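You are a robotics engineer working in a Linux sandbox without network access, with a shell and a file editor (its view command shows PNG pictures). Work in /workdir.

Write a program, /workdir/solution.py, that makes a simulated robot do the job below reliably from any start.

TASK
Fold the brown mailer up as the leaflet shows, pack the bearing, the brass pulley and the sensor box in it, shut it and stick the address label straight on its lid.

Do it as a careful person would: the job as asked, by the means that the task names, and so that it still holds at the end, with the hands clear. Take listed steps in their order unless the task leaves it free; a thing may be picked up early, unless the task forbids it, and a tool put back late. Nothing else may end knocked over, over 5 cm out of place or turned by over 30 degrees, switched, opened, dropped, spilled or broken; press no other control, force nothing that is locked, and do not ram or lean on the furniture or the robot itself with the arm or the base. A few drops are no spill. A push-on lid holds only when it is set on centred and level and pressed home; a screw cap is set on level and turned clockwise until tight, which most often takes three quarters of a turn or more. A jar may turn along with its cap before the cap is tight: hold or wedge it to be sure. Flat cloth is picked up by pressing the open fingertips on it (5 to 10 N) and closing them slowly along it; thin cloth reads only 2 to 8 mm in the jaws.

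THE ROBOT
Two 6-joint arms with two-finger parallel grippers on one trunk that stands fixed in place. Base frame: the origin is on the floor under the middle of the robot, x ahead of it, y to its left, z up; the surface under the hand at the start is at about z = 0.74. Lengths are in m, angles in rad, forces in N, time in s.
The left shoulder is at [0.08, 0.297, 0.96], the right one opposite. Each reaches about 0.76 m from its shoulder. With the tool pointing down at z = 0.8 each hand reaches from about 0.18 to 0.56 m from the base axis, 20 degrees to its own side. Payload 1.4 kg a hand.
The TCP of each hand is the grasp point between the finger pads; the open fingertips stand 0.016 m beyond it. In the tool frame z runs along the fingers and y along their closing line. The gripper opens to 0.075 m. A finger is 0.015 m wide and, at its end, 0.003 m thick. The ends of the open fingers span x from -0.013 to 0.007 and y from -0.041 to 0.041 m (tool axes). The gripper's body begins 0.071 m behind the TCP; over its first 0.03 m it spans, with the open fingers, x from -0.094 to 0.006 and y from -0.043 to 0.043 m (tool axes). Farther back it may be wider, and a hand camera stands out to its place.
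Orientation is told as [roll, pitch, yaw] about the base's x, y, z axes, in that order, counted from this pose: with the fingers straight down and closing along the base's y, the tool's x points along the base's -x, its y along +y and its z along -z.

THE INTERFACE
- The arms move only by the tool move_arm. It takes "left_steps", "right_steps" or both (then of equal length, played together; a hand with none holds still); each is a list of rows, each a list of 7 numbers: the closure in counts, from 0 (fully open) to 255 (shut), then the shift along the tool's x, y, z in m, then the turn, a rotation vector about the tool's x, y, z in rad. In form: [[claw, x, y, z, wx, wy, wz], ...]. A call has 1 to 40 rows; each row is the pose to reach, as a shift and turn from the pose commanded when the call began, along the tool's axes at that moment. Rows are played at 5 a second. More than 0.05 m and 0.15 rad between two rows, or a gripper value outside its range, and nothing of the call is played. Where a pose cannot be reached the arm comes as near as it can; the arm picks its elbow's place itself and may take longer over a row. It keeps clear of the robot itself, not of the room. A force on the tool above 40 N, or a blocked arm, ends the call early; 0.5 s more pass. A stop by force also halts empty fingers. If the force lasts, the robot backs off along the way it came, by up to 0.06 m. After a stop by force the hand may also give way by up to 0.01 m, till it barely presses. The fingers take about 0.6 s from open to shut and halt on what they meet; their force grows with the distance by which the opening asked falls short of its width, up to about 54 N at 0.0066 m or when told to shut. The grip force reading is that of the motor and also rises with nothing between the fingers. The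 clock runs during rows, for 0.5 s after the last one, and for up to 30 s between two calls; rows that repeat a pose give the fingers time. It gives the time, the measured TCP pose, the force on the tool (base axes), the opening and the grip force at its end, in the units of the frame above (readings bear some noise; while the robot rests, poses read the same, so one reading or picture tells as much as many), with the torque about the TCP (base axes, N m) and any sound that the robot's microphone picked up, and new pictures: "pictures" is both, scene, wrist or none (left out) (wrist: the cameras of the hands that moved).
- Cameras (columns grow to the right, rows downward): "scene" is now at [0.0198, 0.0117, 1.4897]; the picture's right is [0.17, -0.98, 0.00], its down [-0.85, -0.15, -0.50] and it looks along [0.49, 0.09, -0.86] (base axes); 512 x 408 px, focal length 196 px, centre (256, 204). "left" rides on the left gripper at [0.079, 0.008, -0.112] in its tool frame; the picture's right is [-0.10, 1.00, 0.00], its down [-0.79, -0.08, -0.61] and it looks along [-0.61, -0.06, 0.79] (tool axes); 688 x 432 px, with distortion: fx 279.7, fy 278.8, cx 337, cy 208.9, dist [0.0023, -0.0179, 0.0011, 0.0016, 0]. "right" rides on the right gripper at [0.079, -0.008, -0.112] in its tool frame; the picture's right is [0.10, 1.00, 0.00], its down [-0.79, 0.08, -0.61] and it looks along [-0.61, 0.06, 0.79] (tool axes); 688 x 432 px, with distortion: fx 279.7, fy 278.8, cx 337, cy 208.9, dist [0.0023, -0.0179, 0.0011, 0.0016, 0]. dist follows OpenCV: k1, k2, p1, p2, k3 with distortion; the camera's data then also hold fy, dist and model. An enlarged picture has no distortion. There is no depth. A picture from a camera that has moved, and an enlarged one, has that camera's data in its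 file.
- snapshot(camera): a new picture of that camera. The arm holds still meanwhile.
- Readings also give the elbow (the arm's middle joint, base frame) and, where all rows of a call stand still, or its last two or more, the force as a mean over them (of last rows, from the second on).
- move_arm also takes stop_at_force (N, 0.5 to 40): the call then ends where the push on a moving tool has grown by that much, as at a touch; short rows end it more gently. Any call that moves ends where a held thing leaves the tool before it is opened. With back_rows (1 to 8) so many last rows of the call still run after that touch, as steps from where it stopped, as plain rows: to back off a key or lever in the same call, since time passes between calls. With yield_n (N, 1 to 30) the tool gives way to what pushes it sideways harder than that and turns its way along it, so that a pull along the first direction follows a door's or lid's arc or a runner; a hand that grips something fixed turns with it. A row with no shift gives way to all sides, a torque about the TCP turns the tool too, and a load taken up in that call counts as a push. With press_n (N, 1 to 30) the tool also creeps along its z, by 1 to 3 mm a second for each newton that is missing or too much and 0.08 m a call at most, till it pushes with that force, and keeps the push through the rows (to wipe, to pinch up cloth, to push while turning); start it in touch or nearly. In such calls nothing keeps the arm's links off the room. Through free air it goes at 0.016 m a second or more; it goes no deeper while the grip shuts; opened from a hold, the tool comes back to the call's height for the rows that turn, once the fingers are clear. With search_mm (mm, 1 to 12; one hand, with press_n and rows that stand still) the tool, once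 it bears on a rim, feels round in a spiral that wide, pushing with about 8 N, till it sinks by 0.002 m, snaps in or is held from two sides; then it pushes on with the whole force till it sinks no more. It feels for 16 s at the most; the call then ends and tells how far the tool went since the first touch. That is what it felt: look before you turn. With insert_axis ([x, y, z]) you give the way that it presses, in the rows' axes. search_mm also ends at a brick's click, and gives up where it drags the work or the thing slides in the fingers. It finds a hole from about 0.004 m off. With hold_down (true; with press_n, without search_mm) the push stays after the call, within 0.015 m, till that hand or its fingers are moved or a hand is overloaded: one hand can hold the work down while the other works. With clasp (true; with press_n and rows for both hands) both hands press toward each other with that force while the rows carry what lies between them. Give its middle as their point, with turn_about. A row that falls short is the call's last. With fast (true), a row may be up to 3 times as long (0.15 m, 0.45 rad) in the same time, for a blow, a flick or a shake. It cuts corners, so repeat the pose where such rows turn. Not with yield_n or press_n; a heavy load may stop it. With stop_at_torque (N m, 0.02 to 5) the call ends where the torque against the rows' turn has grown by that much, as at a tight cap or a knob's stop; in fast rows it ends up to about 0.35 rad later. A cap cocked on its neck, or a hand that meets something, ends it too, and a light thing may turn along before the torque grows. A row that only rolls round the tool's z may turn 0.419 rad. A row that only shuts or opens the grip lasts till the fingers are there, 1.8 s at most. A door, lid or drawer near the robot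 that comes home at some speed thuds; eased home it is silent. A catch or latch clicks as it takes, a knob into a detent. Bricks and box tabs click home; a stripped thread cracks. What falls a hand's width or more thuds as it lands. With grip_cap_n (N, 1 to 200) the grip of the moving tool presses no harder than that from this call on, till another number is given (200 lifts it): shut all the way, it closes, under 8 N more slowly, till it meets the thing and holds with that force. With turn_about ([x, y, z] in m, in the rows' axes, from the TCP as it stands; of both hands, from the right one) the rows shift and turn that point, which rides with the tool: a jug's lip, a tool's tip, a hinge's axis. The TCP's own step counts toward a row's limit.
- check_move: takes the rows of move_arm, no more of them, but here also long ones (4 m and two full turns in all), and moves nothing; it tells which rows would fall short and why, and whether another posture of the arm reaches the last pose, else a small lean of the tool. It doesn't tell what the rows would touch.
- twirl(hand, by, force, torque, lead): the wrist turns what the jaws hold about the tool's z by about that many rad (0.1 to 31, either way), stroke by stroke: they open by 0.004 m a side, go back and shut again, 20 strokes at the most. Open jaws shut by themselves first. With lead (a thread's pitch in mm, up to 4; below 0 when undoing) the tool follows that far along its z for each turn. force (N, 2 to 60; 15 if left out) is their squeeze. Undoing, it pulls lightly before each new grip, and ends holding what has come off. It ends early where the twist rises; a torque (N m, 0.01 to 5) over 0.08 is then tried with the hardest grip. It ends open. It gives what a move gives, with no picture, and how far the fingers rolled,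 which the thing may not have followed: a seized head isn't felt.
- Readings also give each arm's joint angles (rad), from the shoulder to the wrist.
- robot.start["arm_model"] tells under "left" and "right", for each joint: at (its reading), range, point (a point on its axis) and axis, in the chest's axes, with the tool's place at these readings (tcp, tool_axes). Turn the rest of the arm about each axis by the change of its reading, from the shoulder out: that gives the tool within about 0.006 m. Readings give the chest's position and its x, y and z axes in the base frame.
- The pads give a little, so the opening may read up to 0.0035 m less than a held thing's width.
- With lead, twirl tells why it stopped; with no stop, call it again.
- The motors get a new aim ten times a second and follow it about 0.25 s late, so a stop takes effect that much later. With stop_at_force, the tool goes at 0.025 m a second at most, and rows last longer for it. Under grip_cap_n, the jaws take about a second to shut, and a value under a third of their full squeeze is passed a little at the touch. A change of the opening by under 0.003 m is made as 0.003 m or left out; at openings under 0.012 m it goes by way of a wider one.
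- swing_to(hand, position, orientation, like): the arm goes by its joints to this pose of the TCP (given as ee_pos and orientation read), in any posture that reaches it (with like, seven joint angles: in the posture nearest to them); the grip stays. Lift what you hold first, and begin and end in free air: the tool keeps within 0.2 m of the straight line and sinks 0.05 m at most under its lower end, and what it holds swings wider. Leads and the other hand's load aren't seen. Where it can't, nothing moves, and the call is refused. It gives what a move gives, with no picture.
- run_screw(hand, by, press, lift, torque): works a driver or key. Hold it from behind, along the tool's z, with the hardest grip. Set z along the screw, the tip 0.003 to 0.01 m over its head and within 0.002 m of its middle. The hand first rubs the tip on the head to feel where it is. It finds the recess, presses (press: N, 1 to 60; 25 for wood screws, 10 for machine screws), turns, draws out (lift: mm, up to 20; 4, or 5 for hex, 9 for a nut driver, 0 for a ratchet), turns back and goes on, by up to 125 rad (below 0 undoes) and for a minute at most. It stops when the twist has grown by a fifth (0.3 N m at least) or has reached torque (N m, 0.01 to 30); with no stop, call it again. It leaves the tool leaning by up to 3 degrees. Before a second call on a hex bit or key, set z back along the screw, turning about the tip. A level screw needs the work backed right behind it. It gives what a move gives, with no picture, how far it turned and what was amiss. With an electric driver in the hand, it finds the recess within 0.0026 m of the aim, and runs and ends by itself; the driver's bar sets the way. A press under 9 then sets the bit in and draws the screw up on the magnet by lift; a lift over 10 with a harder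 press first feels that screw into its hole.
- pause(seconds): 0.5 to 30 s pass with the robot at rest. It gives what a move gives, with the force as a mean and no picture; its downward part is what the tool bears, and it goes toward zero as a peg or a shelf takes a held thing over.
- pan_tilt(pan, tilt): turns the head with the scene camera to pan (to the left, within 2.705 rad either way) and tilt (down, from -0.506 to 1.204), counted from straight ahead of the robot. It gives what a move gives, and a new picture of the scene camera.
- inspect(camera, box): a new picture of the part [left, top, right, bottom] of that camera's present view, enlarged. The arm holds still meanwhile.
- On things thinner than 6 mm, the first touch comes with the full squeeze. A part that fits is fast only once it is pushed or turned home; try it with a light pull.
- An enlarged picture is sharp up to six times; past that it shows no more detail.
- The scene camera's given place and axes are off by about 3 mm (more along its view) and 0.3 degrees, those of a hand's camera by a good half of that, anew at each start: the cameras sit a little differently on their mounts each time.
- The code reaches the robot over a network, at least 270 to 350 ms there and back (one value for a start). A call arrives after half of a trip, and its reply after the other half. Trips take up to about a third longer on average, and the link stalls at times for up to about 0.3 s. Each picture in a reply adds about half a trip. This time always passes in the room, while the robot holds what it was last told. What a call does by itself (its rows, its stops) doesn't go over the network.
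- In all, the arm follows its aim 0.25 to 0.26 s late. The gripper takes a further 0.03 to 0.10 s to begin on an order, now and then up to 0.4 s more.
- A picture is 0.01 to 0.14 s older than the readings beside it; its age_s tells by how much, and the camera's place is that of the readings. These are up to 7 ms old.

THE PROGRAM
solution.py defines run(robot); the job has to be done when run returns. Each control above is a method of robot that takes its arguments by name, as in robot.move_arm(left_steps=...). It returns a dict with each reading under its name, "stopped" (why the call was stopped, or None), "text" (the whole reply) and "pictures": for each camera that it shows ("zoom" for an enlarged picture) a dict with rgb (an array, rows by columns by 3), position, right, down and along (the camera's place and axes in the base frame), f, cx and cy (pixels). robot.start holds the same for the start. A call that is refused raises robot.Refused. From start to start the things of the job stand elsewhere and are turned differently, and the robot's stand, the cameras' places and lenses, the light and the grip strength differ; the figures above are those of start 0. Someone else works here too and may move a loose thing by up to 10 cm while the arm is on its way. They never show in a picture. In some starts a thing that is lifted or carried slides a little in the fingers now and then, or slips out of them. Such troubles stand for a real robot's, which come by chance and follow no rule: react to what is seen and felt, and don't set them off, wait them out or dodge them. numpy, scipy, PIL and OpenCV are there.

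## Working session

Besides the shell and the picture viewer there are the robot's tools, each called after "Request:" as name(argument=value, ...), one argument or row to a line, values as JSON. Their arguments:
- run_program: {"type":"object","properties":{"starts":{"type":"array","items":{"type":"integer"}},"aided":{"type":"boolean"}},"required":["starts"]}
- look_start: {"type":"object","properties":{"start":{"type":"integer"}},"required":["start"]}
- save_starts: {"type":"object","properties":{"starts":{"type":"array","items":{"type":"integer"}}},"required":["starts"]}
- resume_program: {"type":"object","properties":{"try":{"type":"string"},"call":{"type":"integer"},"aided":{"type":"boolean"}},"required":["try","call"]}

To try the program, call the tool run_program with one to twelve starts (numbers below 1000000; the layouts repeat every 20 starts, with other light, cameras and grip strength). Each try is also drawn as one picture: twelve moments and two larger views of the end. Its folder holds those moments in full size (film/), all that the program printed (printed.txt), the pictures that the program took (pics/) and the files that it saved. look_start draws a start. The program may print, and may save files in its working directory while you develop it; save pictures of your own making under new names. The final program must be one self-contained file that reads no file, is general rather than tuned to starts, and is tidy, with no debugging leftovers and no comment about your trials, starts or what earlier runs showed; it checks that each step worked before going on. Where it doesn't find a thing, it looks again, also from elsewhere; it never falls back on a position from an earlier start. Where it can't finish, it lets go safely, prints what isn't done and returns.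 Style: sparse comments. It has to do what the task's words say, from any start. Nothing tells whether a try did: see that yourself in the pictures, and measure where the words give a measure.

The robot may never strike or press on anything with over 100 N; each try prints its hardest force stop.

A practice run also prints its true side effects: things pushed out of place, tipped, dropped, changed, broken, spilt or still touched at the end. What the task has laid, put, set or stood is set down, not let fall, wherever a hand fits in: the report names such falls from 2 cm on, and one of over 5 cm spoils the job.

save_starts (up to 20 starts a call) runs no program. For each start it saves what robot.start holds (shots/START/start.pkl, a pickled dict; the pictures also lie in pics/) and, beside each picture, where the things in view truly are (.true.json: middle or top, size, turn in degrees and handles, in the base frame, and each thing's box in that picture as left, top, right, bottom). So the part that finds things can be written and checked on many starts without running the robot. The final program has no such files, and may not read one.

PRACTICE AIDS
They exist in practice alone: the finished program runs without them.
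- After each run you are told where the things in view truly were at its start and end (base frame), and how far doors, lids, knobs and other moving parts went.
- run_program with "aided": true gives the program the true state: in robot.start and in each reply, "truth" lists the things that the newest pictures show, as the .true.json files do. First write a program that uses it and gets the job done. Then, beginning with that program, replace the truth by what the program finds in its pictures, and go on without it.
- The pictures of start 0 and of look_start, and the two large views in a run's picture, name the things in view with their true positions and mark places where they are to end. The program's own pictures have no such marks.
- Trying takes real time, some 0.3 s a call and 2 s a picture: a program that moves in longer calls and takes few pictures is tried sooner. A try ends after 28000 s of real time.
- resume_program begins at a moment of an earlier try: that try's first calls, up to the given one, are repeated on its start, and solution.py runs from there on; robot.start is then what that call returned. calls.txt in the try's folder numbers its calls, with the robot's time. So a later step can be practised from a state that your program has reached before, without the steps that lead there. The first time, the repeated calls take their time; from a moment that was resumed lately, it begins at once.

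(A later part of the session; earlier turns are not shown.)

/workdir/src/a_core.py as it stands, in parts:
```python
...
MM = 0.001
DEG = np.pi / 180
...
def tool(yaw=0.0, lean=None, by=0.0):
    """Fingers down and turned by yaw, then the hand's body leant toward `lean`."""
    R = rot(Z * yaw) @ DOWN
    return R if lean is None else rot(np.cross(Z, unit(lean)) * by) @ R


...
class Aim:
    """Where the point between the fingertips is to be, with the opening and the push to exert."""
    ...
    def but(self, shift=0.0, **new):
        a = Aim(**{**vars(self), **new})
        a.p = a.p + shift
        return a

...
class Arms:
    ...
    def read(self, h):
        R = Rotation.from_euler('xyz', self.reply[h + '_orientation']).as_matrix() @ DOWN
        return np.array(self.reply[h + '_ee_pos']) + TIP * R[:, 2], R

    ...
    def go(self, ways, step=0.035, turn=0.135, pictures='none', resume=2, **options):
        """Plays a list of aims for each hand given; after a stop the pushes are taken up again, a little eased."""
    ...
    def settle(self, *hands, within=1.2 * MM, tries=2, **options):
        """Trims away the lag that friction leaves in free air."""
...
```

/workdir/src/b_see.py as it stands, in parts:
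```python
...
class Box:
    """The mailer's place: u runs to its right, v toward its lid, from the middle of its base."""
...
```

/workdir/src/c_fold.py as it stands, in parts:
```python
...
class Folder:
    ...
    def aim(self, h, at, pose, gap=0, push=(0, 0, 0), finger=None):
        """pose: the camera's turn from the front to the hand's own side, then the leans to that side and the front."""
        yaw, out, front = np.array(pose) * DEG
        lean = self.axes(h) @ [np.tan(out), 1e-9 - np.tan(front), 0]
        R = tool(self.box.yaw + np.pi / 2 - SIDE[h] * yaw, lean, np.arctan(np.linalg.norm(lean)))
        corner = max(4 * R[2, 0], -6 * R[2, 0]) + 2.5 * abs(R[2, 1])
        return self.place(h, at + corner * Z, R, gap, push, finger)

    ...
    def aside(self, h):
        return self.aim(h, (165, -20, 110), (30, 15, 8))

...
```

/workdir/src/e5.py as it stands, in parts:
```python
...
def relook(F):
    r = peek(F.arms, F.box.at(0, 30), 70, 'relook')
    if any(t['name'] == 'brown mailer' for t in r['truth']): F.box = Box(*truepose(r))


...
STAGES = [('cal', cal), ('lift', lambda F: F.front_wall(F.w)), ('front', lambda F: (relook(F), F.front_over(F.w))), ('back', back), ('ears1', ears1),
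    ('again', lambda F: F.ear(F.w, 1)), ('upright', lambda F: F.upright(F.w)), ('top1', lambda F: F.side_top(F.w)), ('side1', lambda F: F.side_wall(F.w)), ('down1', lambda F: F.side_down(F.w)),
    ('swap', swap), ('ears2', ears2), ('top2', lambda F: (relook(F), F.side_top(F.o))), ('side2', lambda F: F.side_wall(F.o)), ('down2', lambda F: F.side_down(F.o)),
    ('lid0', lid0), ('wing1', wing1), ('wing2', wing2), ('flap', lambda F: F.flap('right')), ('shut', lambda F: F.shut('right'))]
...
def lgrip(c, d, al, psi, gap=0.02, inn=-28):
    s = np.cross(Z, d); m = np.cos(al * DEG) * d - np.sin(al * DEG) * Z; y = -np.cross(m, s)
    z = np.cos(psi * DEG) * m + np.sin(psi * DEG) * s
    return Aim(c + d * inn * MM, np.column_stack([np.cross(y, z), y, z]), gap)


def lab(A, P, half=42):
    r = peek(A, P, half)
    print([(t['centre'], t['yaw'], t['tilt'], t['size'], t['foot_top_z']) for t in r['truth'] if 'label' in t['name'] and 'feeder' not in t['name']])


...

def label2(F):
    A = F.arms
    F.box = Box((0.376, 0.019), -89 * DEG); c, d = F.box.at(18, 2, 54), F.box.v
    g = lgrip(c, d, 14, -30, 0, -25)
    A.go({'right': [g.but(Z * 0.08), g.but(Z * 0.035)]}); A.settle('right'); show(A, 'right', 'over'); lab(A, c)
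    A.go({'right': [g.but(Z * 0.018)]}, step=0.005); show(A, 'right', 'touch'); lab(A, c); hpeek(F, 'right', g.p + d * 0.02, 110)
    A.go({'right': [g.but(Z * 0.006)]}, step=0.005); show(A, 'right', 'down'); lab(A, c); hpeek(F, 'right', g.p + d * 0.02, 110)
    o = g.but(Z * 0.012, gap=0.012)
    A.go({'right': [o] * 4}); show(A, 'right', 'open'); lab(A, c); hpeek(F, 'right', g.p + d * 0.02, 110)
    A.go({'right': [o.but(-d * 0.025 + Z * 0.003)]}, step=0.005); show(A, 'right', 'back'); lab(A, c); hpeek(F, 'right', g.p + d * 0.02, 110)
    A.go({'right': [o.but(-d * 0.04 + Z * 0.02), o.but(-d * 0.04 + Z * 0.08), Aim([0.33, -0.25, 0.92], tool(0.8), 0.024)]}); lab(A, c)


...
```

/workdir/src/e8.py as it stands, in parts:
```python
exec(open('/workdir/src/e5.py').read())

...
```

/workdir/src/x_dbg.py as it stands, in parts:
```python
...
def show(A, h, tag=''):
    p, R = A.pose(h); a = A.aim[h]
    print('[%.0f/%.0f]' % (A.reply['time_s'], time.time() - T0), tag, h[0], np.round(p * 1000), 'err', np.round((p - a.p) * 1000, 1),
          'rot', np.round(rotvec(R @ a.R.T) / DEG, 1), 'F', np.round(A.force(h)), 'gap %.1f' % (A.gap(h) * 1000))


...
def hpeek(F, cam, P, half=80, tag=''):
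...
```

```bash
cd /workdir; ./lg 073 | grep -v bw=; ./wz 073 a 4 0.55 -10:
```

```text
## 073_start1
resumed label1 mismatch 0.0006 446.4 446.4
[452/53] over r [352. 1. 829.] err [-1.1 0.8 -0.4] rot [-0.2 0. -0.1] F [-0. -5. 1.] gap 0.5
[([0.382, -0.004, 0.82], -92.0, 19, [0.052, 0.078, 0.0], [0.808, 0.832])]
[455/62] touch r [352. 3. 815.] err [-1.7 2.9 2.8] rot [ 0.1 -0.2 0.1] F [ 1. -7. 2.] gap 0.5
[([0.382, -0.002, 0.807], -92.0, 18, [0.052, 0.078, 0.0], [0.796, 0.819])]
[458/74] down r [354. 5. 814.] err [ 0.8 4.7 14.2] rot [ 0.3 -0.8 0.4] F [-1. 3. 4.] gap 0.5
[([0.384, 0.001, 0.808], -91.0, 16, [0.052, 0.078, 0.0], [0.798, 0.818])]
[461/86] open r [356. 8. 820.] err [ 2.9 7.8 13.7] rot [ 0.7 -2.1 1.3] F [0. 2. 4.] gap 12.0
[([0.386, 0.005, 0.808], -89.0, 18, [0.052, 0.078, 0.0], [0.796, 0.82])]
!! 5 of 6 ["rightn: row 4 (row 4: the arm would meet the robot's body; short by 0.005 m and 0.0 rad)"]
[464/98] back r [347. 9. 819.] err [18.7 8.5 9.8] rot [ 1.6 -2.3 1.2] F [1. 0. 3.] gap 12.2
[([0.378, 0.004, 0.813], -90.0, 5, [0.052, 0.078, 0.0], [0.808, 0.818])]
!! 13 of 14 ["rightn: row 1 (row 1: the arm would meet the robot's body; short by 0.034 m and 0.087 rad)"]
[([0.378, 0.004, 0.813], -90.0, 5, [0.052, 0.078, 0.0], [0.808, 0.818])]
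== after label2 call 234 real 114
```

View /tmp/m.png

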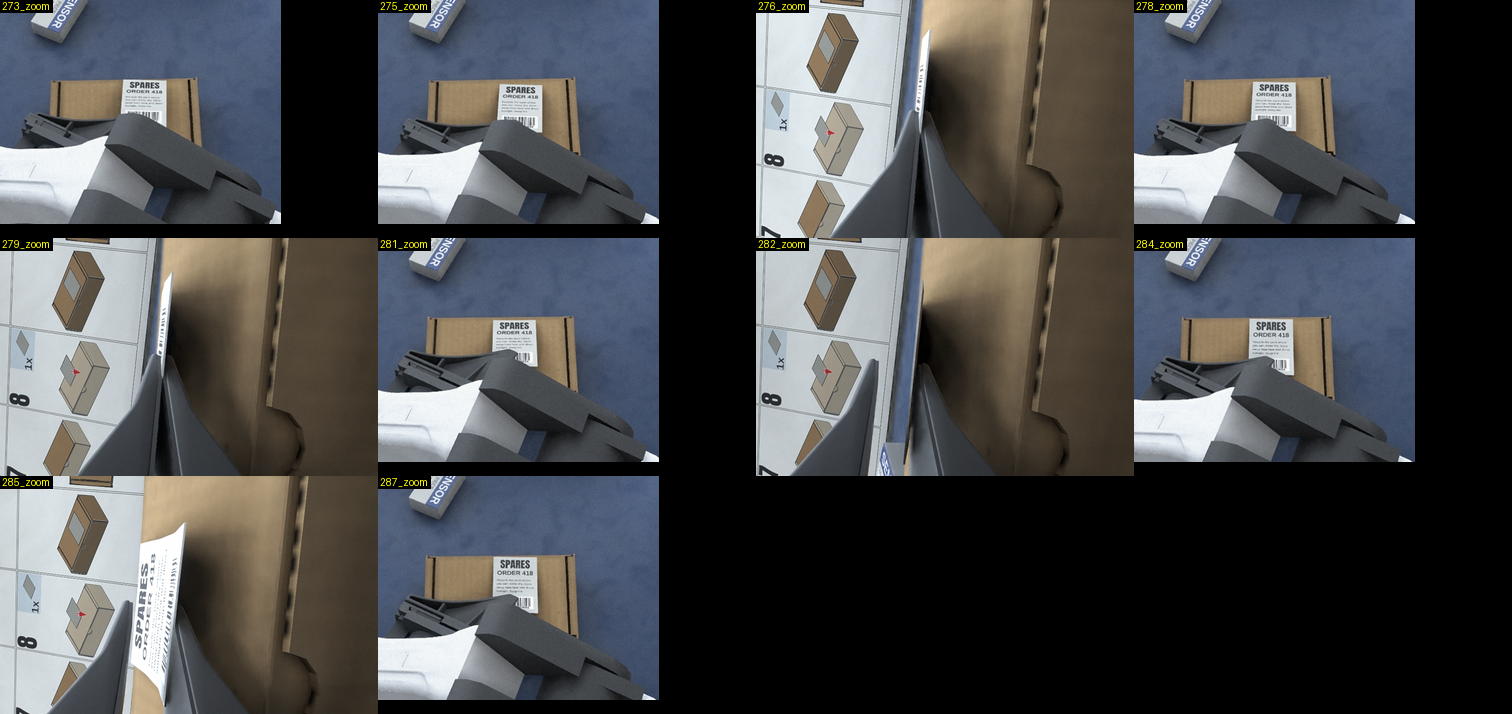

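```bash
cd /workdir; python3 - <<'E'
s=open('src/e5.py').read()
a=s.index("def label2(F):")
s=s[:a]+'''def shove(F):
    A, h = F.arms, 'left'
    F.box = Box((0.376, 0.019), -89 * DEG)
    at = lambda v, z, f=0: F.aim(h, (0, v, z), (0, 12, 30), 70, (0, f, 0))
    way = [F.aside(h), at(-75, 90), at(-72, 30), at(-58, 30, 1)]
    F.box = Box((0.45, 0.02), -90 * DEG)
    A.go({h: way + [at(-58, 30, 1)] * 2 + [at(-72, 32), at(-75, 90), F.aside(h)]}, step=0.02); relook(F)


def label2(F):
    A = F.arms
    c, d = F.box.at(18, 2, 54), F.box.v
    far = c + d * 0.039
    def at(t, al, gap=0, back=0):
        g = lgrip(far + 0.064 * (np.sin(t * DEG) * Z - np.cos(t * DEG) * d) - d * back * MM, d, al, -30, gap * MM, 0)
        return g.but(-g.R[:, 1] * gap * MM / 2)
    g = at(29, 24)
    A.go({'right': [g.but(Z * 0.05), g.but(Z * 0.012)]}); A.settle('right'); show(A, 'right', 'over'); lab(A, c)
    A.go({'right': [g, at(20, 24), at(12, 24), at(12, 24)]}, step=0.005); show(A, 'right', 'down'); lab(A, c); hpeek(F, 'right', g.p + d * 0.02, 110)
    a = F.aim('left', (-18, 22, 54), (90, 33, -5))
    A.go({'left': [a.but(Z * z * MM) for z in (80, 22, 11, 7, 3.5, 0)] + [a.but(push=-Z * f) for f in (1, 2, 4, 10)]}); show(A, 'left', 'pin'); lab(A, c); hpeek(F, 'right', g.p + d * 0.02, 110)
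    A.go({'right': [at(12, 24, 12)] * 4}); show(A, 'right', 'open')
    for back in (10, 20, 32):
        A.go({'right': [at(12, 24, 12, back)]}, step=0.005); show(A, 'right', 'back'); lab(A, c); hpeek(F, 'right', g.p + d * 0.02, 110)
    A.go({'right': [at(12, 24, 12, 40).but(Z * 0.05), Aim([0.33, -0.25, 0.92], tool(0.8), 0.024)]}); lab(A, c)


STAGES += [('shove', shove), ('label2', label2)]
'''
open('src/e5.py','w').write(s)
E
./mk e5
```

```text
smoke ok: == after label2 call 241 real 14
```

Request:
resume_program(
  try="072_start1",
  call=214,
  aided=true,
)

```text
start 1: the program ran to its end; ended at 457 s after 3 calls; force stops 0; side effects: spares label is still touched; picture: runs/074_start1/film.png
truly, at the start (base frame, m): brown mailer middle [0.371, -0.027, 0.741], turned -99.0 degrees; bearing middle [0.399, 0.262, 0.749], turned -117.0 degrees; brown mailer inside top [0.375, -0.028, 0.743], turned -99.0 degrees; brass pulley middle [0.486, 0.278, 0.753], turned -111.0 degrees; sensor box middle [0.547, 0.114, 0.753], turned 149.0 degrees; address label middle [0.46, -0.329, 0.815], turned -91.0 degrees; brown mailer right front ear middle [0.278, -0.121, 0.741], turned to -0.0 degrees (shut 90.0, open 0.0); brown mailer right outer wall middle [0.353, -0.141, 0.741], turned to -0.0 degrees (shut 90.0, open 0.0); brown mailer right wall top middle [0.348, -0.17, 0.741], turned to -0.0 degrees (shut 90.0, open 0.0); brown mailer front wall middle [0.294, -0.015, 0.741], turned to 0.0 degrees (shut 90.0, open 0.0); brown mailer right inner wall middle [0.343, -0.199, 0.741], turned to -0.0 degrees (shut 90.0, open 0.0); brown mailer right back ear middle [0.43, -0.145, 0.741], turned to 0.0 degrees (shut 90.0, open 0.0);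 brown mailer left front ear middle [0.313, 0.091, 0.741], turned to -0.0 degrees (shut 90.0, open 0.0); brown mailer back wall middle [0.448, -0.04, 0.741], turned to -0.0 degrees (shut 90.0, open 0.0); brown mailer left inner wall middle [0.399, 0.144, 0.741], turned to -0.0 degrees (shut 90.0, open 0.0); brown mailer left wall top middle [0.394, 0.116, 0.741], turned to -0.0 degrees (shut 90.0, open 0.0)
truly, at the end (base frame, m): bearing middle [0.399, 0.262, 0.749], turned -117.0 degrees; sensor box middle [0.561, 0.112, 0.753], turned 155.0 degrees; address label middle [0.438, -0.332, 0.863], turned -92.0 degrees; brown mailer front wall middle [0.324, 0.018, 0.768], turned to 89.4 degrees (shut 90.0, open 0.0); brown mailer lid middle [0.377, 0.019, 0.793], turned to 91.0 degrees (shut 90.0, open 0.0); brown mailer right wall top middle [0.378, -0.066, 0.795], turned to 85.8 degrees (shut 90.0, open 0.0); brown mailer left wall top middle [0.374, 0.104, 0.795], turned to 84.6 degrees (shut 90.0, open 0.0); brown mailer right inner wall middle [0.378, -0.062, 0.769], turned to 93.4 degrees (shut 90.0, open 0.0); brown mailer right outer wall middle [0.378, -0.07, 0.768], turned to 89.5 degrees (shut 90.0, open 0.0); brown mailer left outer wall middle [0.374, 0.108, 0.768], turned to 89.5 degrees (shut 90.0, open 0.0); label feeder middle [0.504, -0.33, 0.777], turned -91.0 degrees; leaflet middle [0.748, 0.026, 0.873], turned -97.0 degrees
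truly, parts that move: brown mailer right front ear turns from 90 (shut) to 0 (open) degrees: -0 at the start, -0 to -0 on the way, -0 at the end; brown mailer right outer wall turns from 90 (shut) to 0 (open) degrees: -0 at the start, -0 to 89.5 on the way, 89.5 at the end; brown mailer right wall top turns from 90 (shut) to 0 (open) degrees: -0 at the start, -0 to 85.8 on the way, 85.8 at the end; brown mailer front wall turns from 90 (shut) to 0 (open) degrees: 0 at the start, 0 to 89.4 on the way, 89.4 at the end; brown mailer right inner wall turns from 90 (shut) to 0 (open) degrees: -0 at the start, -0 to 93.4 on the way, 93.4 at the end; brown mailer right back ear turns from 90 (shut) to 0 (open) degrees: 0 at the start, 0 to 0 on the way, 0 at the end; brown mailer left front ear turns from 90 (shut) to 0 (open) degrees: -0 at the start, -0 to -0 on the way, -0 at the end; brown mailer back wall turns from 90 (shut) to 0 (open) degrees: -0 at the start, -0 to -0 on the way, -0 at the end
```

```bash
cd /workdir; ./lg 074 | sed 's/.* | /|/' | uniq; ./wz 074 a 4 0.55 -12:
```

```text
## 074_start1
resumed label1 mismatch 0.0006 446.4 446.4
!! 39 of 51 ["left : row 31 (row 31: the arm would meet the robot's body; short by 0.011 m and 0.0 rad)"]
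o({h: way + [at(-58, 30, 1)] * 2 + [at(-72, 32), at(-75, 90), F.aside(h)]}, step=0.02); relook(F)
 ~~~~^^^^^^^^^^^^^^^^^^^^^^^^^^^^^^^^^^^^^^^^^^^^^^^^^^^^^^^^^^^^^^^^^^^^^^^^^^^^^^^^^^^^^
 File "solution.py", line 232, in go
 done = self.play(rows, pictures, options)
 File "solution.py", line 212, in play
 self.reply = self.robot.move_arm(pictures=pictures if i + 40 >= n else 'none', **steps, **options)
 ~~~~~~~~~~~~~~~~~~~^^^^^^^^^^^^^^^^^^^^^^^^^^^^^^^^^^^^^^^^^^^^^^^^^^^^^^^^^^^^^^^^^^
 File "solution.py", line 912, in call
 self.last = getattr(self.r, name)(**k)
 ~~~~~~~~~~~~~~~~~~~~~^^^^^
 return self._answer()
 ~~~~~~~~~~~~^^
Refused: row 1 steps farther than a row can; nothing moved
Traceback (most recent call last):
  File "/workdir/dev/mont.py", line 14, in <module>
    mont(sys.argv[3:],int(sys.argv[1]),scale=float(sys.argv[2]))
    ~~~~^^^^^^^^^^^^^^^^^^^^^^^^^^^^^^^^^^^^^^^^^^^^^^^^^^^^^^^^
  File "/workdir/dev/mont.py", line 5, in mont
    w=int(max(i.width for i in ims)*scale); h=int(max(i.height for i in ims)*scale)
          ~~~^^^^^^^^^^^^^^^^^^^^^^
ValueError: max() iterable argument is empty
```

View /tmp/m.png

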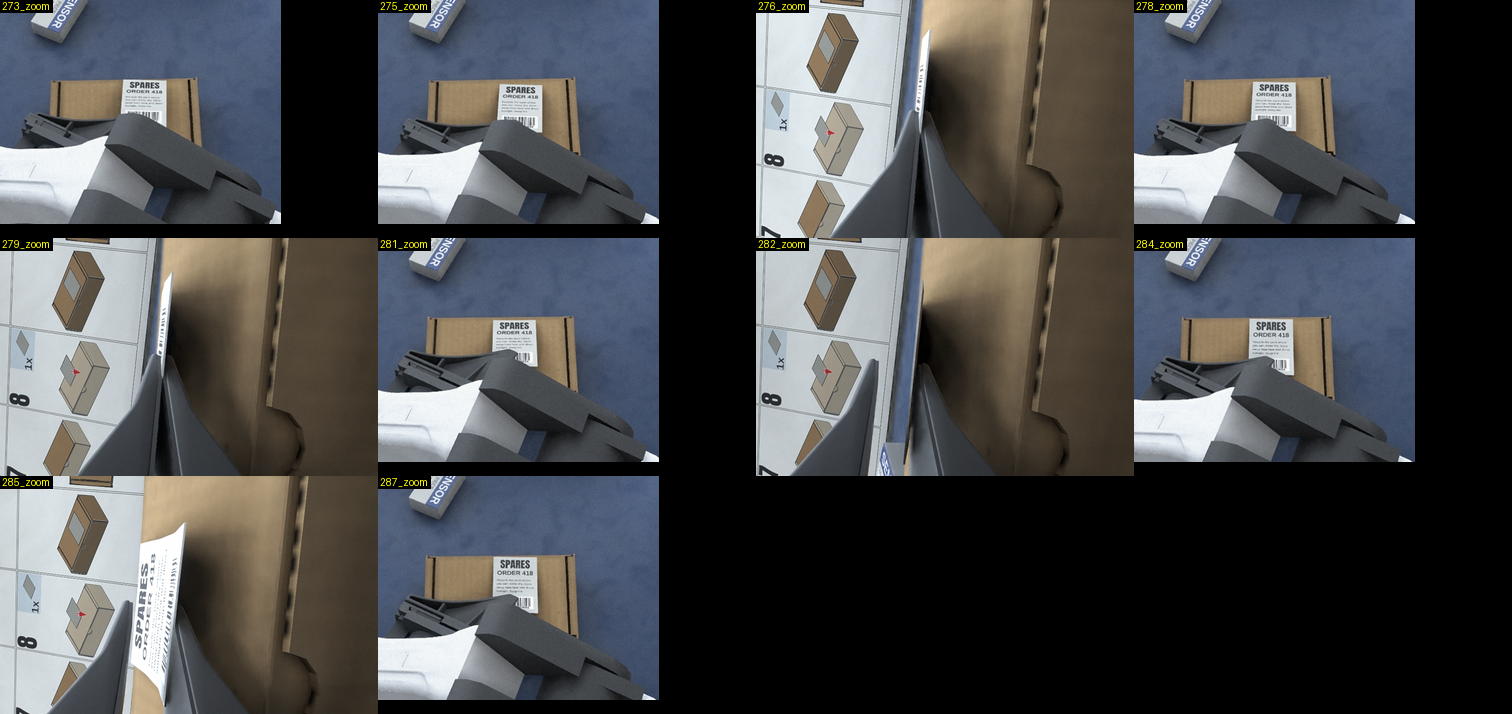

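```bash
cd /workdir; ls; wc -l src/*.py; cat src/a_core.py
```

```text
__pycache__
dev
lg
mk
pics
runs
shots
solution.py
src
start0
wz
  260 src/a_core.py
  166 src/b_see.py
  411 src/c_fold.py
   96 src/e1.py
   86 src/e2.py
  102 src/e3.py
   88 src/e4.py
  120 src/e5.py
   26 src/e6.py
   27 src/e7.py
   24 src/e8.py
   17 src/e9.py
  161 src/x_dbg.py
 1584 total
import re

import cv2
import numpy as np
from scipy.optimize import least_squares
from scipy.spatial.transform import Rotation

X, Y, Z = np.eye(3)
MM = 0.001
DEG = np.pi / 180
TABLE = 0.74
HANDS = ('left', 'right')
SIDE = {'left': 1, 'right': -1}
OTHER = {'left': 'right', 'right': 'left'}


class Failed(Exception):
    pass


# ---------------------------------------------------------------- geometry

DOWN = np.diag([-1.0, 1.0, -1.0])


def rot(v):
    return Rotation.from_rotvec(v).as_matrix()


def rotvec(R):
    return Rotation.from_matrix(R).as_rotvec()


def unit(v):
    return np.asarray(v, float) / np.linalg.norm(v)


def wrap(a, period=2 * np.pi):
    return (a + period / 2) % period - period / 2


def heading(a):
    return np.array([np.cos(a), np.sin(a), 0.0])


def tool(yaw=0.0, lean=None, by=0.0):
    """Fingers down and turned by yaw, then the hand's body leant toward `lean`."""
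    R = rot(Z * yaw) @ DOWN
    return R if lean is None else rot(np.cross(Z, unit(lean)) * by) @ R


# ---------------------------------------------------------------- arm model

TIP = 0.016
OPEN = 0.075
WRIST = np.array([-0.044, 0.0, -0.1663 - TIP])
UPPER, FORE, CRANK, HAND = 0.264, 0.2522, 0.2402, 0.074
LIMITS = np.array([[-2.58, 3.02], [-1.536, 2.059], [0.035, 3.054],
                   [-1.536, 1.536], [-1.536, 1.536], [-2.059, 2.059]])
STIFFNESS = np.array([70.0, 75.0, 65.0, 10.0, 10.0, 10.0])


def shoulder(h):
    return np.array([0.06, 0.3 * SIDE[h], 0.96])


def forward(h, q):
    """Fingertip place, tool axes, and each joint's point and axis."""
    f = heading(-SIDE[h] * q[0])
    n = np.array([-f[1], f[0], 0.0])

    def link(a):
        return np.sin(a) * f + np.cos(a) * Z

    pitch = q[1] + q[2] + q[3]
    s = shoulder(h) + 0.02 * f
    e = s + UPPER * link(q[1])
    w = e + FORE * link(q[1] + q[2] - CRANK)
    p = w + HAND * link(pitch)
    z = np.cos(q[4]) * link(pitch) + np.sin(q[4]) * n
    a = link(pitch - np.pi / 2)
    x = -np.cos(q[5]) * a - np.sin(q[5]) * np.cross(z, a)
    R = np.column_stack([x, np.cross(z, x), z])
    return p - R @ WRIST, R, np.array([shoulder(h), s, e, w, p, p]), np.array([-SIDE[h] * Z, n, n, n, a, z])


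def inverse(h, p, R):
    """Joint angles and their least margin to a limit (negative: out of reach)."""
    w = p + R @ WRIST - shoulder(h)
    az = np.arctan2(w[1], w[0])
    f = heading(az)
    z = R[:, 2]
    pitch = np.arctan2(z @ f, z[2]) % (2 * np.pi)
    e = np.sin(pitch) * Z - np.cos(pitch) * f
    a = w @ f - 0.02 - HAND * np.sin(pitch), w[2] - HAND * np.cos(pitch)
    d = np.hypot(*a)
    bend = np.arccos(np.clip((d * d - UPPER ** 2 - FORE ** 2) / (2 * UPPER * FORE), -1, 1))
    lift = np.arctan2(*a) - np.arctan2(FORE * np.sin(bend), UPPER + FORE * np.cos(bend))
    q = np.array([-SIDE[h] * az, lift, bend + CRANK, pitch - lift - bend - CRANK,
                  np.arcsin(np.clip(z[1] * f[0] - z[0] * f[1], -1, 1)),
                  np.arctan2(R[:, 1] @ e, -R[:, 0] @ e)])
    return q, min((q - LIMITS[:, 0]).min(), (LIMITS[:, 1] - q).min(), 8 * (UPPER + FORE - d))


class Aim:
    """Where the point between the fingertips is to be, with the opening and the push to exert."""

    def __init__(self, p, R, gap, push=(0, 0, 0), twist=(0, 0, 0)):
        self.p, self.R, self.gap = np.array(p, float), R, gap
        self.push, self.twist = np.array(push, float), np.array(twist, float)

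    def but(self, shift=0.0, **new):
        a = Aim(**{**vars(self), **new})
        a.p = a.p + shift
        return a

    def toward(self, b, t):
        def mix(u, v):
            return u + (v - u) * t
        return Aim(mix(self.p, b.p), self.R @ rot(rotvec(self.R.T @ b.R) * t), mix(self.gap, b.gap),
                   mix(self.push, b.push), mix(self.twist, b.twist))


class Arms:
    """Moves the soft arms in true coordinates, allowing for joint errors and joint springs."""

    def __init__(self, robot):
        self.robot = robot
        self.reply = robot.start
        self.offset = {h: np.zeros(6) for h in HANDS}
        self.trim = {h: np.zeros(6) for h in HANDS}
        self.sent, self.aim = {}, {}
        self.clicked = False
        for h in HANDS:
            self.resync(h, self.gap(h))

    def read(self, h):
        R = Rotation.from_euler('xyz', self.reply[h + '_orientation']).as_matrix() @ DOWN
        return np.array(self.reply[h + '_ee_pos']) + TIP * R[:, 2], R

    def joints(self, h):
        return inverse(h, *self.read(h))[0]

    def pose(self, h):
        return forward(h, self.joints(h) + self.offset[h])[:2]

    def gap(self, h):
        return self.reply[h + '_finger_gap']

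    def force(self, h):
        return np.array(self.reply[h + '_ft_force'])

    def resync(self, h, gap):
        self.sent[h] = self.read(h)
        self.aim[h] = Aim(*self.pose(h), gap)
        self.trim[h] = np.zeros(6)

    def command(self, h, a):
        q = inverse(h, a.p, a.R)[0]
        _, _, points, axes = forward(h, q)
        load = np.cross(axes, a.p - points) @ a.push + axes @ a.twist
        q = q - self.offset[h] + self.trim[h] + load / STIFFNESS
        p, R = forward(h, np.clip(q, LIMITS[:, 0] + 0.01, LIMITS[:, 1] - 0.01))[:2]
        return p, R

    def swing(self, h, a):
        self.trim[h] = np.zeros(6)
        p, R = self.command(h, a)
        self.reply = self.robot.swing_to(hand=h, position=(p - TIP * R[:, 2]).tolist(),
                                         orientation=Rotation.from_matrix(R @ DOWN).as_euler('xyz').tolist())
        self.sent[h], self.aim[h] = (p, R), a.but(gap=self.aim[h].gap)

    def count(self, h, a, b, step, turn):
        was, now = self.command(h, a), self.command(h, b)
        n = max(np.linalg.norm(b.p - a.p) / step, np.linalg.norm(now[0] - was[0]) / 0.04,
                np.linalg.norm(rotvec(was[1].T @ now[1])) / turn, np.linalg.norm(b.push - a.push) / 5)
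        return max(1, int(np.ceil(n - 1e-6)))

    def plan(self, ways, step, turn):
        """Rows for each hand; ways with equally many aims keep in step."""
        legs = {h: list(zip([self.aim[h]] + way[:-1], way)) for h, way in ways.items()}
        counts = {h: [self.count(h, a, b, step, turn) for a, b in legs[h]] for h in ways}
        if len(set(map(len, ways.values()))) == 1:
            counts = dict.fromkeys(ways, np.max(list(counts.values()), 0))
        rows = {h: [] for h in ways}
        for h in ways:
            p, R = self.sent[h]
            for (a, b), n in zip(legs[h], counts[h]):
                for k in range(1, n + 1):
                    c = a.toward(b, k / n)
                    q, Q = self.command(h, c)
                    spin = rotvec(R.T @ Q)
                    far = np.linalg.norm(q - p) + TIP * np.linalg.norm(spin)
                    m = int(max(far / 0.048, np.linalg.norm(spin) / 0.145)) + 1
                    rows[h] += [(c, p + (q - p) * j / m, R @ rot(spin * j / m)) for j in range(1, m + 1)]
                    p, R = q, Q
        return rows

    def play(self, rows, pictures, options):
        """Sends the rows; returns how many of them were played before a stop, or None if there was none."""
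        n = max(map(len, rows.values()))
        for r in rows.values():
            r += r[-1:] * (n - len(r))
        for i in range(0, n, 40):
            steps = {}
            for h, r in rows.items():
                p, R = self.sent[h]
                steps[h + '_steps'] = [
                    [int(round(255 * np.clip(1 - a.gap / OPEN, 0, 1)))]
                    + (R.T @ (q - TIP * Q[:, 2] - p) + TIP * Z).tolist() + rotvec(R.T @ Q).tolist()
                    for a, q, Q in r[i:i + 40]]
            self.reply = self.robot.move_arm(pictures=pictures if i + 40 >= n else 'none', **steps, **options)
            stop = self.reply['stopped']
            self.clicked |= 'click' in self.reply['text']
            row = re.search(r'row (\d+)', stop or '')
            last = min(n, i + (int(row[1]) if row else 40)) - 1
            short = [line for line in self.reply['text'].split('\n') if 'short by' in line]
            for h, r in rows.items():
                self.aim[h], self.sent[h] = r[last][0], r[last][1:]
            for h in HANDS:
                if stop or any(line.startswith(h) for line in short):
                    self.sent[h] = self.read(h)
            if short or stop:  #DBG
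                print('!!', (stop or '')[:90], last, 'of', n, [l[:5] + l[56:220] for l in short])  #DBG
            if stop:
                return last
        return None

    def go(self, ways, step=0.035, turn=0.135, pictures='none', resume=2, **options):
        """Plays a list of aims for each hand given; after a stop the pushes are taken up again, a little eased."""
        rows = self.plan(ways, step, turn)
        done = self.play(rows, pictures, options)
        if done is None:
            return True
        hit = [h for h in HANDS if h + ' hand' in self.reply['stopped']]
        was = dict(self.aim)
        for h in HANDS:
            self.resync(h, was[h].gap)
        if not resume:
            return False

        def eased(h, a):
            return a.but(push=a.push * 0.8) if h in hit and np.linalg.norm(a.push) > 9 else a

        again = {h: [was[h].but(push=was[h].push / 5), eased(h, was[h])] for h in HANDS if h in ways or was[h].push.any()}
        for h in again:
            again[h] += [eased(h, a) for a, _, _ in rows[h][done:]] if h in ways else again[h][-1:] * (max(map(len, rows.values())) - done)
        return self.go(again, step, turn, pictures, resume - 1, **options)

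    def settle(self, *hands, within=1.2 * MM, tries=2, **options):
        """Trims away the lag that friction leaves in free air."""
        for _ in range(tries):
            off = [h for h in hands if np.linalg.norm(self.pose(h)[0] - self.aim[h].p) > within]
            if not off:
                return
            for h in off:
                a = self.aim[h]
                lag = inverse(h, a.p, a.R)[0] - self.offset[h] - self.joints(h)
                self.trim[h] = np.clip(self.trim[h] + lag, -0.025, 0.025)
            self.go({h: [self.aim[h]] for h in off}, **options)
```

```bash
cd /workdir; cat src/b_see.py
```

```text
# ---------------------------------------------------------------- cameras

class View:
    """A picture and the camera that took it."""

    def __init__(self, picture):
        self.rgb = np.asarray(picture['rgb'])
        self.at = np.array(picture['position'], float)
        self.R = Rotation.from_matrix(np.column_stack([picture[k] for k in ('right', 'down', 'along')])).as_matrix()
        self.f = np.array([picture['f'], picture.get('fy') or picture['f']])
        self.c = np.array([picture['cx'], picture['cy']]) - 0.5
        self.dist = picture.get('dist')
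        self.size = np.array(self.rgb.shape[1::-1])
        im = cv2.GaussianBlur(self.rgb.astype(np.float32), (0, 0), 0.7)
        self.brown = np.clip(8 * (im[..., 0] - im[..., 2]) / (im[..., 0] + im[..., 2] + 40), -1, 1)

    def pixel(self, P, at=None, R=None):
        v = (P - (self.at if at is None else at)) @ (self.R if R is None else R)
        z = np.maximum(v[..., 2], 1e-3)
        x, y = v[..., 0] / z, v[..., 1] / z
        if self.dist is not None:
            k1, k2, p1, p2, k3 = self.dist
            r = np.minimum(x * x + y * y, 2.6)
            g = 1 + r * (k1 + r * (k2 + r * k3))
            x, y = x * g + 2 * p1 * x * y + p2 * (r + 2 * x * x), y * g + p1 * (r + 2 * y * y) + 2 * p2 * x * y
        return np.stack([x, y], -1) * self.f + self.c

    def inside(self, q, margin=0):
        return ((q > margin) & (q < self.size - 1 - margin)).all(-1)


def sample(image, q):
    m = np.clip(q, -1e4, 1e4).astype(np.float32).reshape(len(q), -1, 2)
    return cv2.remap(image, m, None, cv2.INTER_LINEAR).reshape(q.shape[:-1] + image.shape[2:])


def edge_pixels(view, P, T, N, at=None, R=None):
    """Edge points in the picture, with the picture's outward normal at each."""
    q = view.pixel(P, at, R)
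    t = view.pixel(P + T * MM, at, R) - q
    n = np.stack([t[:, 1], -t[:, 0]], 1) / (np.linalg.norm(t, axis=1)[:, None] + 1e-9)
    return q, n * np.sign((n * (view.pixel(P + N * MM, at, R) - q)).sum(1))[:, None]


def seek_edges(view, q, n, reach):
    """Where card gives way to background along each normal."""
    d = np.arange(-reach - 2, reach + 2.01, 0.5)
    s = sample(view.brown, q[:, None] + n[:, None] * d[None, :, None])
    sharp = np.maximum(s[:, 2:-6] - s[:, 6:-2], 0)
    k = (s[:, :-8] - s[:, 8:] + sharp).argmax(1)
    i, d = np.arange(len(k)), d[4:-4]
    found = (s[i, k] > 0.15) & (s[i, k + 8] < -0.15) & view.inside(q, reach + 3)
    w = sharp ** 2 * (abs(d[None] - d[k][:, None]) <= 2)
    return q + n * ((w * d).sum(1) / (w.sum(1) + 1e-9))[:, None], found


def robust_step(f, x, prior, scale):
    r = f(x)
    J = np.stack([(f(x + e * 1e-5) - r) / 1e-5 for e in np.eye(len(x))], 1)
    w = 1 / (1 + (r / scale) ** 2)
    H = J.T @ (J * w[:, None]) + np.diag(prior)
    return x - np.linalg.solve(H, J.T @ (w * r)), r, H


# ---------------------------------------------------------------- the blank

CARD = 2.6 * MM
HALF_OUTLINE = [(0, -95), (7.5, -98.5), (11.5, -105.7), (86, -105.7), (86, -103.6), (107.5, -102.3), (133.3, -87.5),
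                (133.3, -59.5), (129.5, -55.2), (130, -53.7), (143, -53.7), (143, -49.5), (200.5, -46.2),
                (200.5, -11), (200.5, 11), (200.5, 46.2), (143, 49.3), (143, 53.5), (130, 53.5), (129.5, 55.2),
                (133.3, 59.5), (133.3, 87.5), (107.5, 102), (86, 103.3), (80.5, 107.5), (92.8, 112.9),
                (100.8, 119.5), (110.5, 131.5), (122, 150.9), (122, 183), (79, 199), (78.3, 205.3), (73, 206.5),
                (73, 231), (71.2, 239.5), (65.7, 247.4), (58, 251.7), (50, 253.2), (0, 253.2)]
OUTLINE = np.array(HALF_OUTLINE + [(-u, v) for u, v in HALF_OUTLINE[-2:0:-1]]) * MM


class Box:
    """The mailer's place: u runs to its right, v toward its lid, from the middle of its base."""

    def __init__(self, centre, yaw):
        self.centre, self.yaw = np.array([centre[0], centre[1], TABLE]), yaw
        self.R = rot(Z * yaw)
        self.u, self.v = self.R[:, 0], self.R[:, 1]

    def at(self, u, v, z=0.0):
        return self.centre + self.R @ np.array([u, v, z]) * MM


def flat_edges(box, step=0.006):
    P, T = [], []
    for a, b in zip(OUTLINE, np.roll(OUTLINE, -1, 0)):
        length = np.linalg.norm(b - a)
        if length > 0.009 and not (abs(a[0]) > 0.2 and max(abs(a[1]), abs(b[1])) < 0.012):
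            n = max(1, int(length / step))
            t = (b - a) / length
            P += [[*(a + t * (0.003 + (length - 0.006) * (k + 0.5) / n)), 0.0024] for k in range(n)]
            T += [[*t, 0]] * n
    T = np.array(T) @ box.R.T
    return box.centre + np.array(P) @ box.R.T, T, np.cross(T, Z)


def place_camera(view, box, span=7):
    """The camera's true place, from the outline of the flat blank."""
    P, T, N = flat_edges(box)

    def match(R):
        q, n = edge_pixels(view, P, T, N, R=R)
        return (sample(view.brown, q - 5 * n) - sample(view.brown, q + 5 * n)).sum()

    turns = np.arange(-span, span + 0.1)
    R = max((view.R @ rot(np.array([a, b, c]) * DEG) for a in turns for b in turns for c in (-3, 0, 3)), key=match)
    x = np.zeros(6)
    for reach in (12, 10, 8, 6, 4, 3, 3):
        q, n = edge_pixels(view, P, T, N, view.at + x[:3], rot(x[3:]) @ R)
        seen, ok = seek_edges(view, q, n, reach)
        if ok.sum() < 25:
            return None

        def miss(x):
            return ((view.pixel(P[ok], view.at + x[:3], rot(x[3:]) @ R) - seen[ok]) * n[ok]).sum(1)

        for _ in range(3):
            x, r, H = robust_step(miss, x, [1e3] * 3 + [10] * 3, reach / 5)
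    if np.median(abs(r)) > 0.45:
        return None
    return view.at + x[:3], rot(x[3:]) @ R, np.linalg.inv(H)


class Calibration:
    """Fits one arm's joint errors and its camera's seat to the places found for that camera."""

    def __init__(self, h):
        self.h, self.shots, self.x = h, [], np.zeros(12)

    def camera(self, q, place, axes, x):
        p, R = forward(self.h, q + x[:6])[:2]
        return p + R @ (place + x[6:9]), R @ rot(x[9:]) @ axes

    def mount(self, arms, view):
        p, R = arms.read(self.h)
        return arms.joints(self.h), R.T @ (view.at - p), R.T @ view.R

    def correct(self, arms, view):
        view.at, view.R = self.camera(*self.mount(arms, view), self.x)
        return view

    def add(self, arms, view, box):
        mount = self.mount(arms, view)
        fit = place_camera(self.correct(arms, view), box, 3 if self.shots else 7)
        if fit is None:
            return False
        spread = fit[2] * 0.1 + np.diag([0.001 ** 2] * 3 + [0.0035 ** 2] * 3)
        self.shots.append((mount, fit[0], fit[1], np.linalg.cholesky(np.linalg.inv(spread)).T))

        def miss(x):
            out = [x / ([0.05] * 6 + [0.0015] * 3 + [0.003] * 3)]
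            for m, at, R, weight in self.shots:
                p, Q = self.camera(*m, x)
                out.append(weight @ np.r_[p - at, rotvec(Q @ R.T)])
            return np.concatenate(out)

        self.x = least_squares(miss, self.x, loss='soft_l1', f_scale=2.0).x
        arms.offset[self.h] = self.x[:6].copy()
        return True
```

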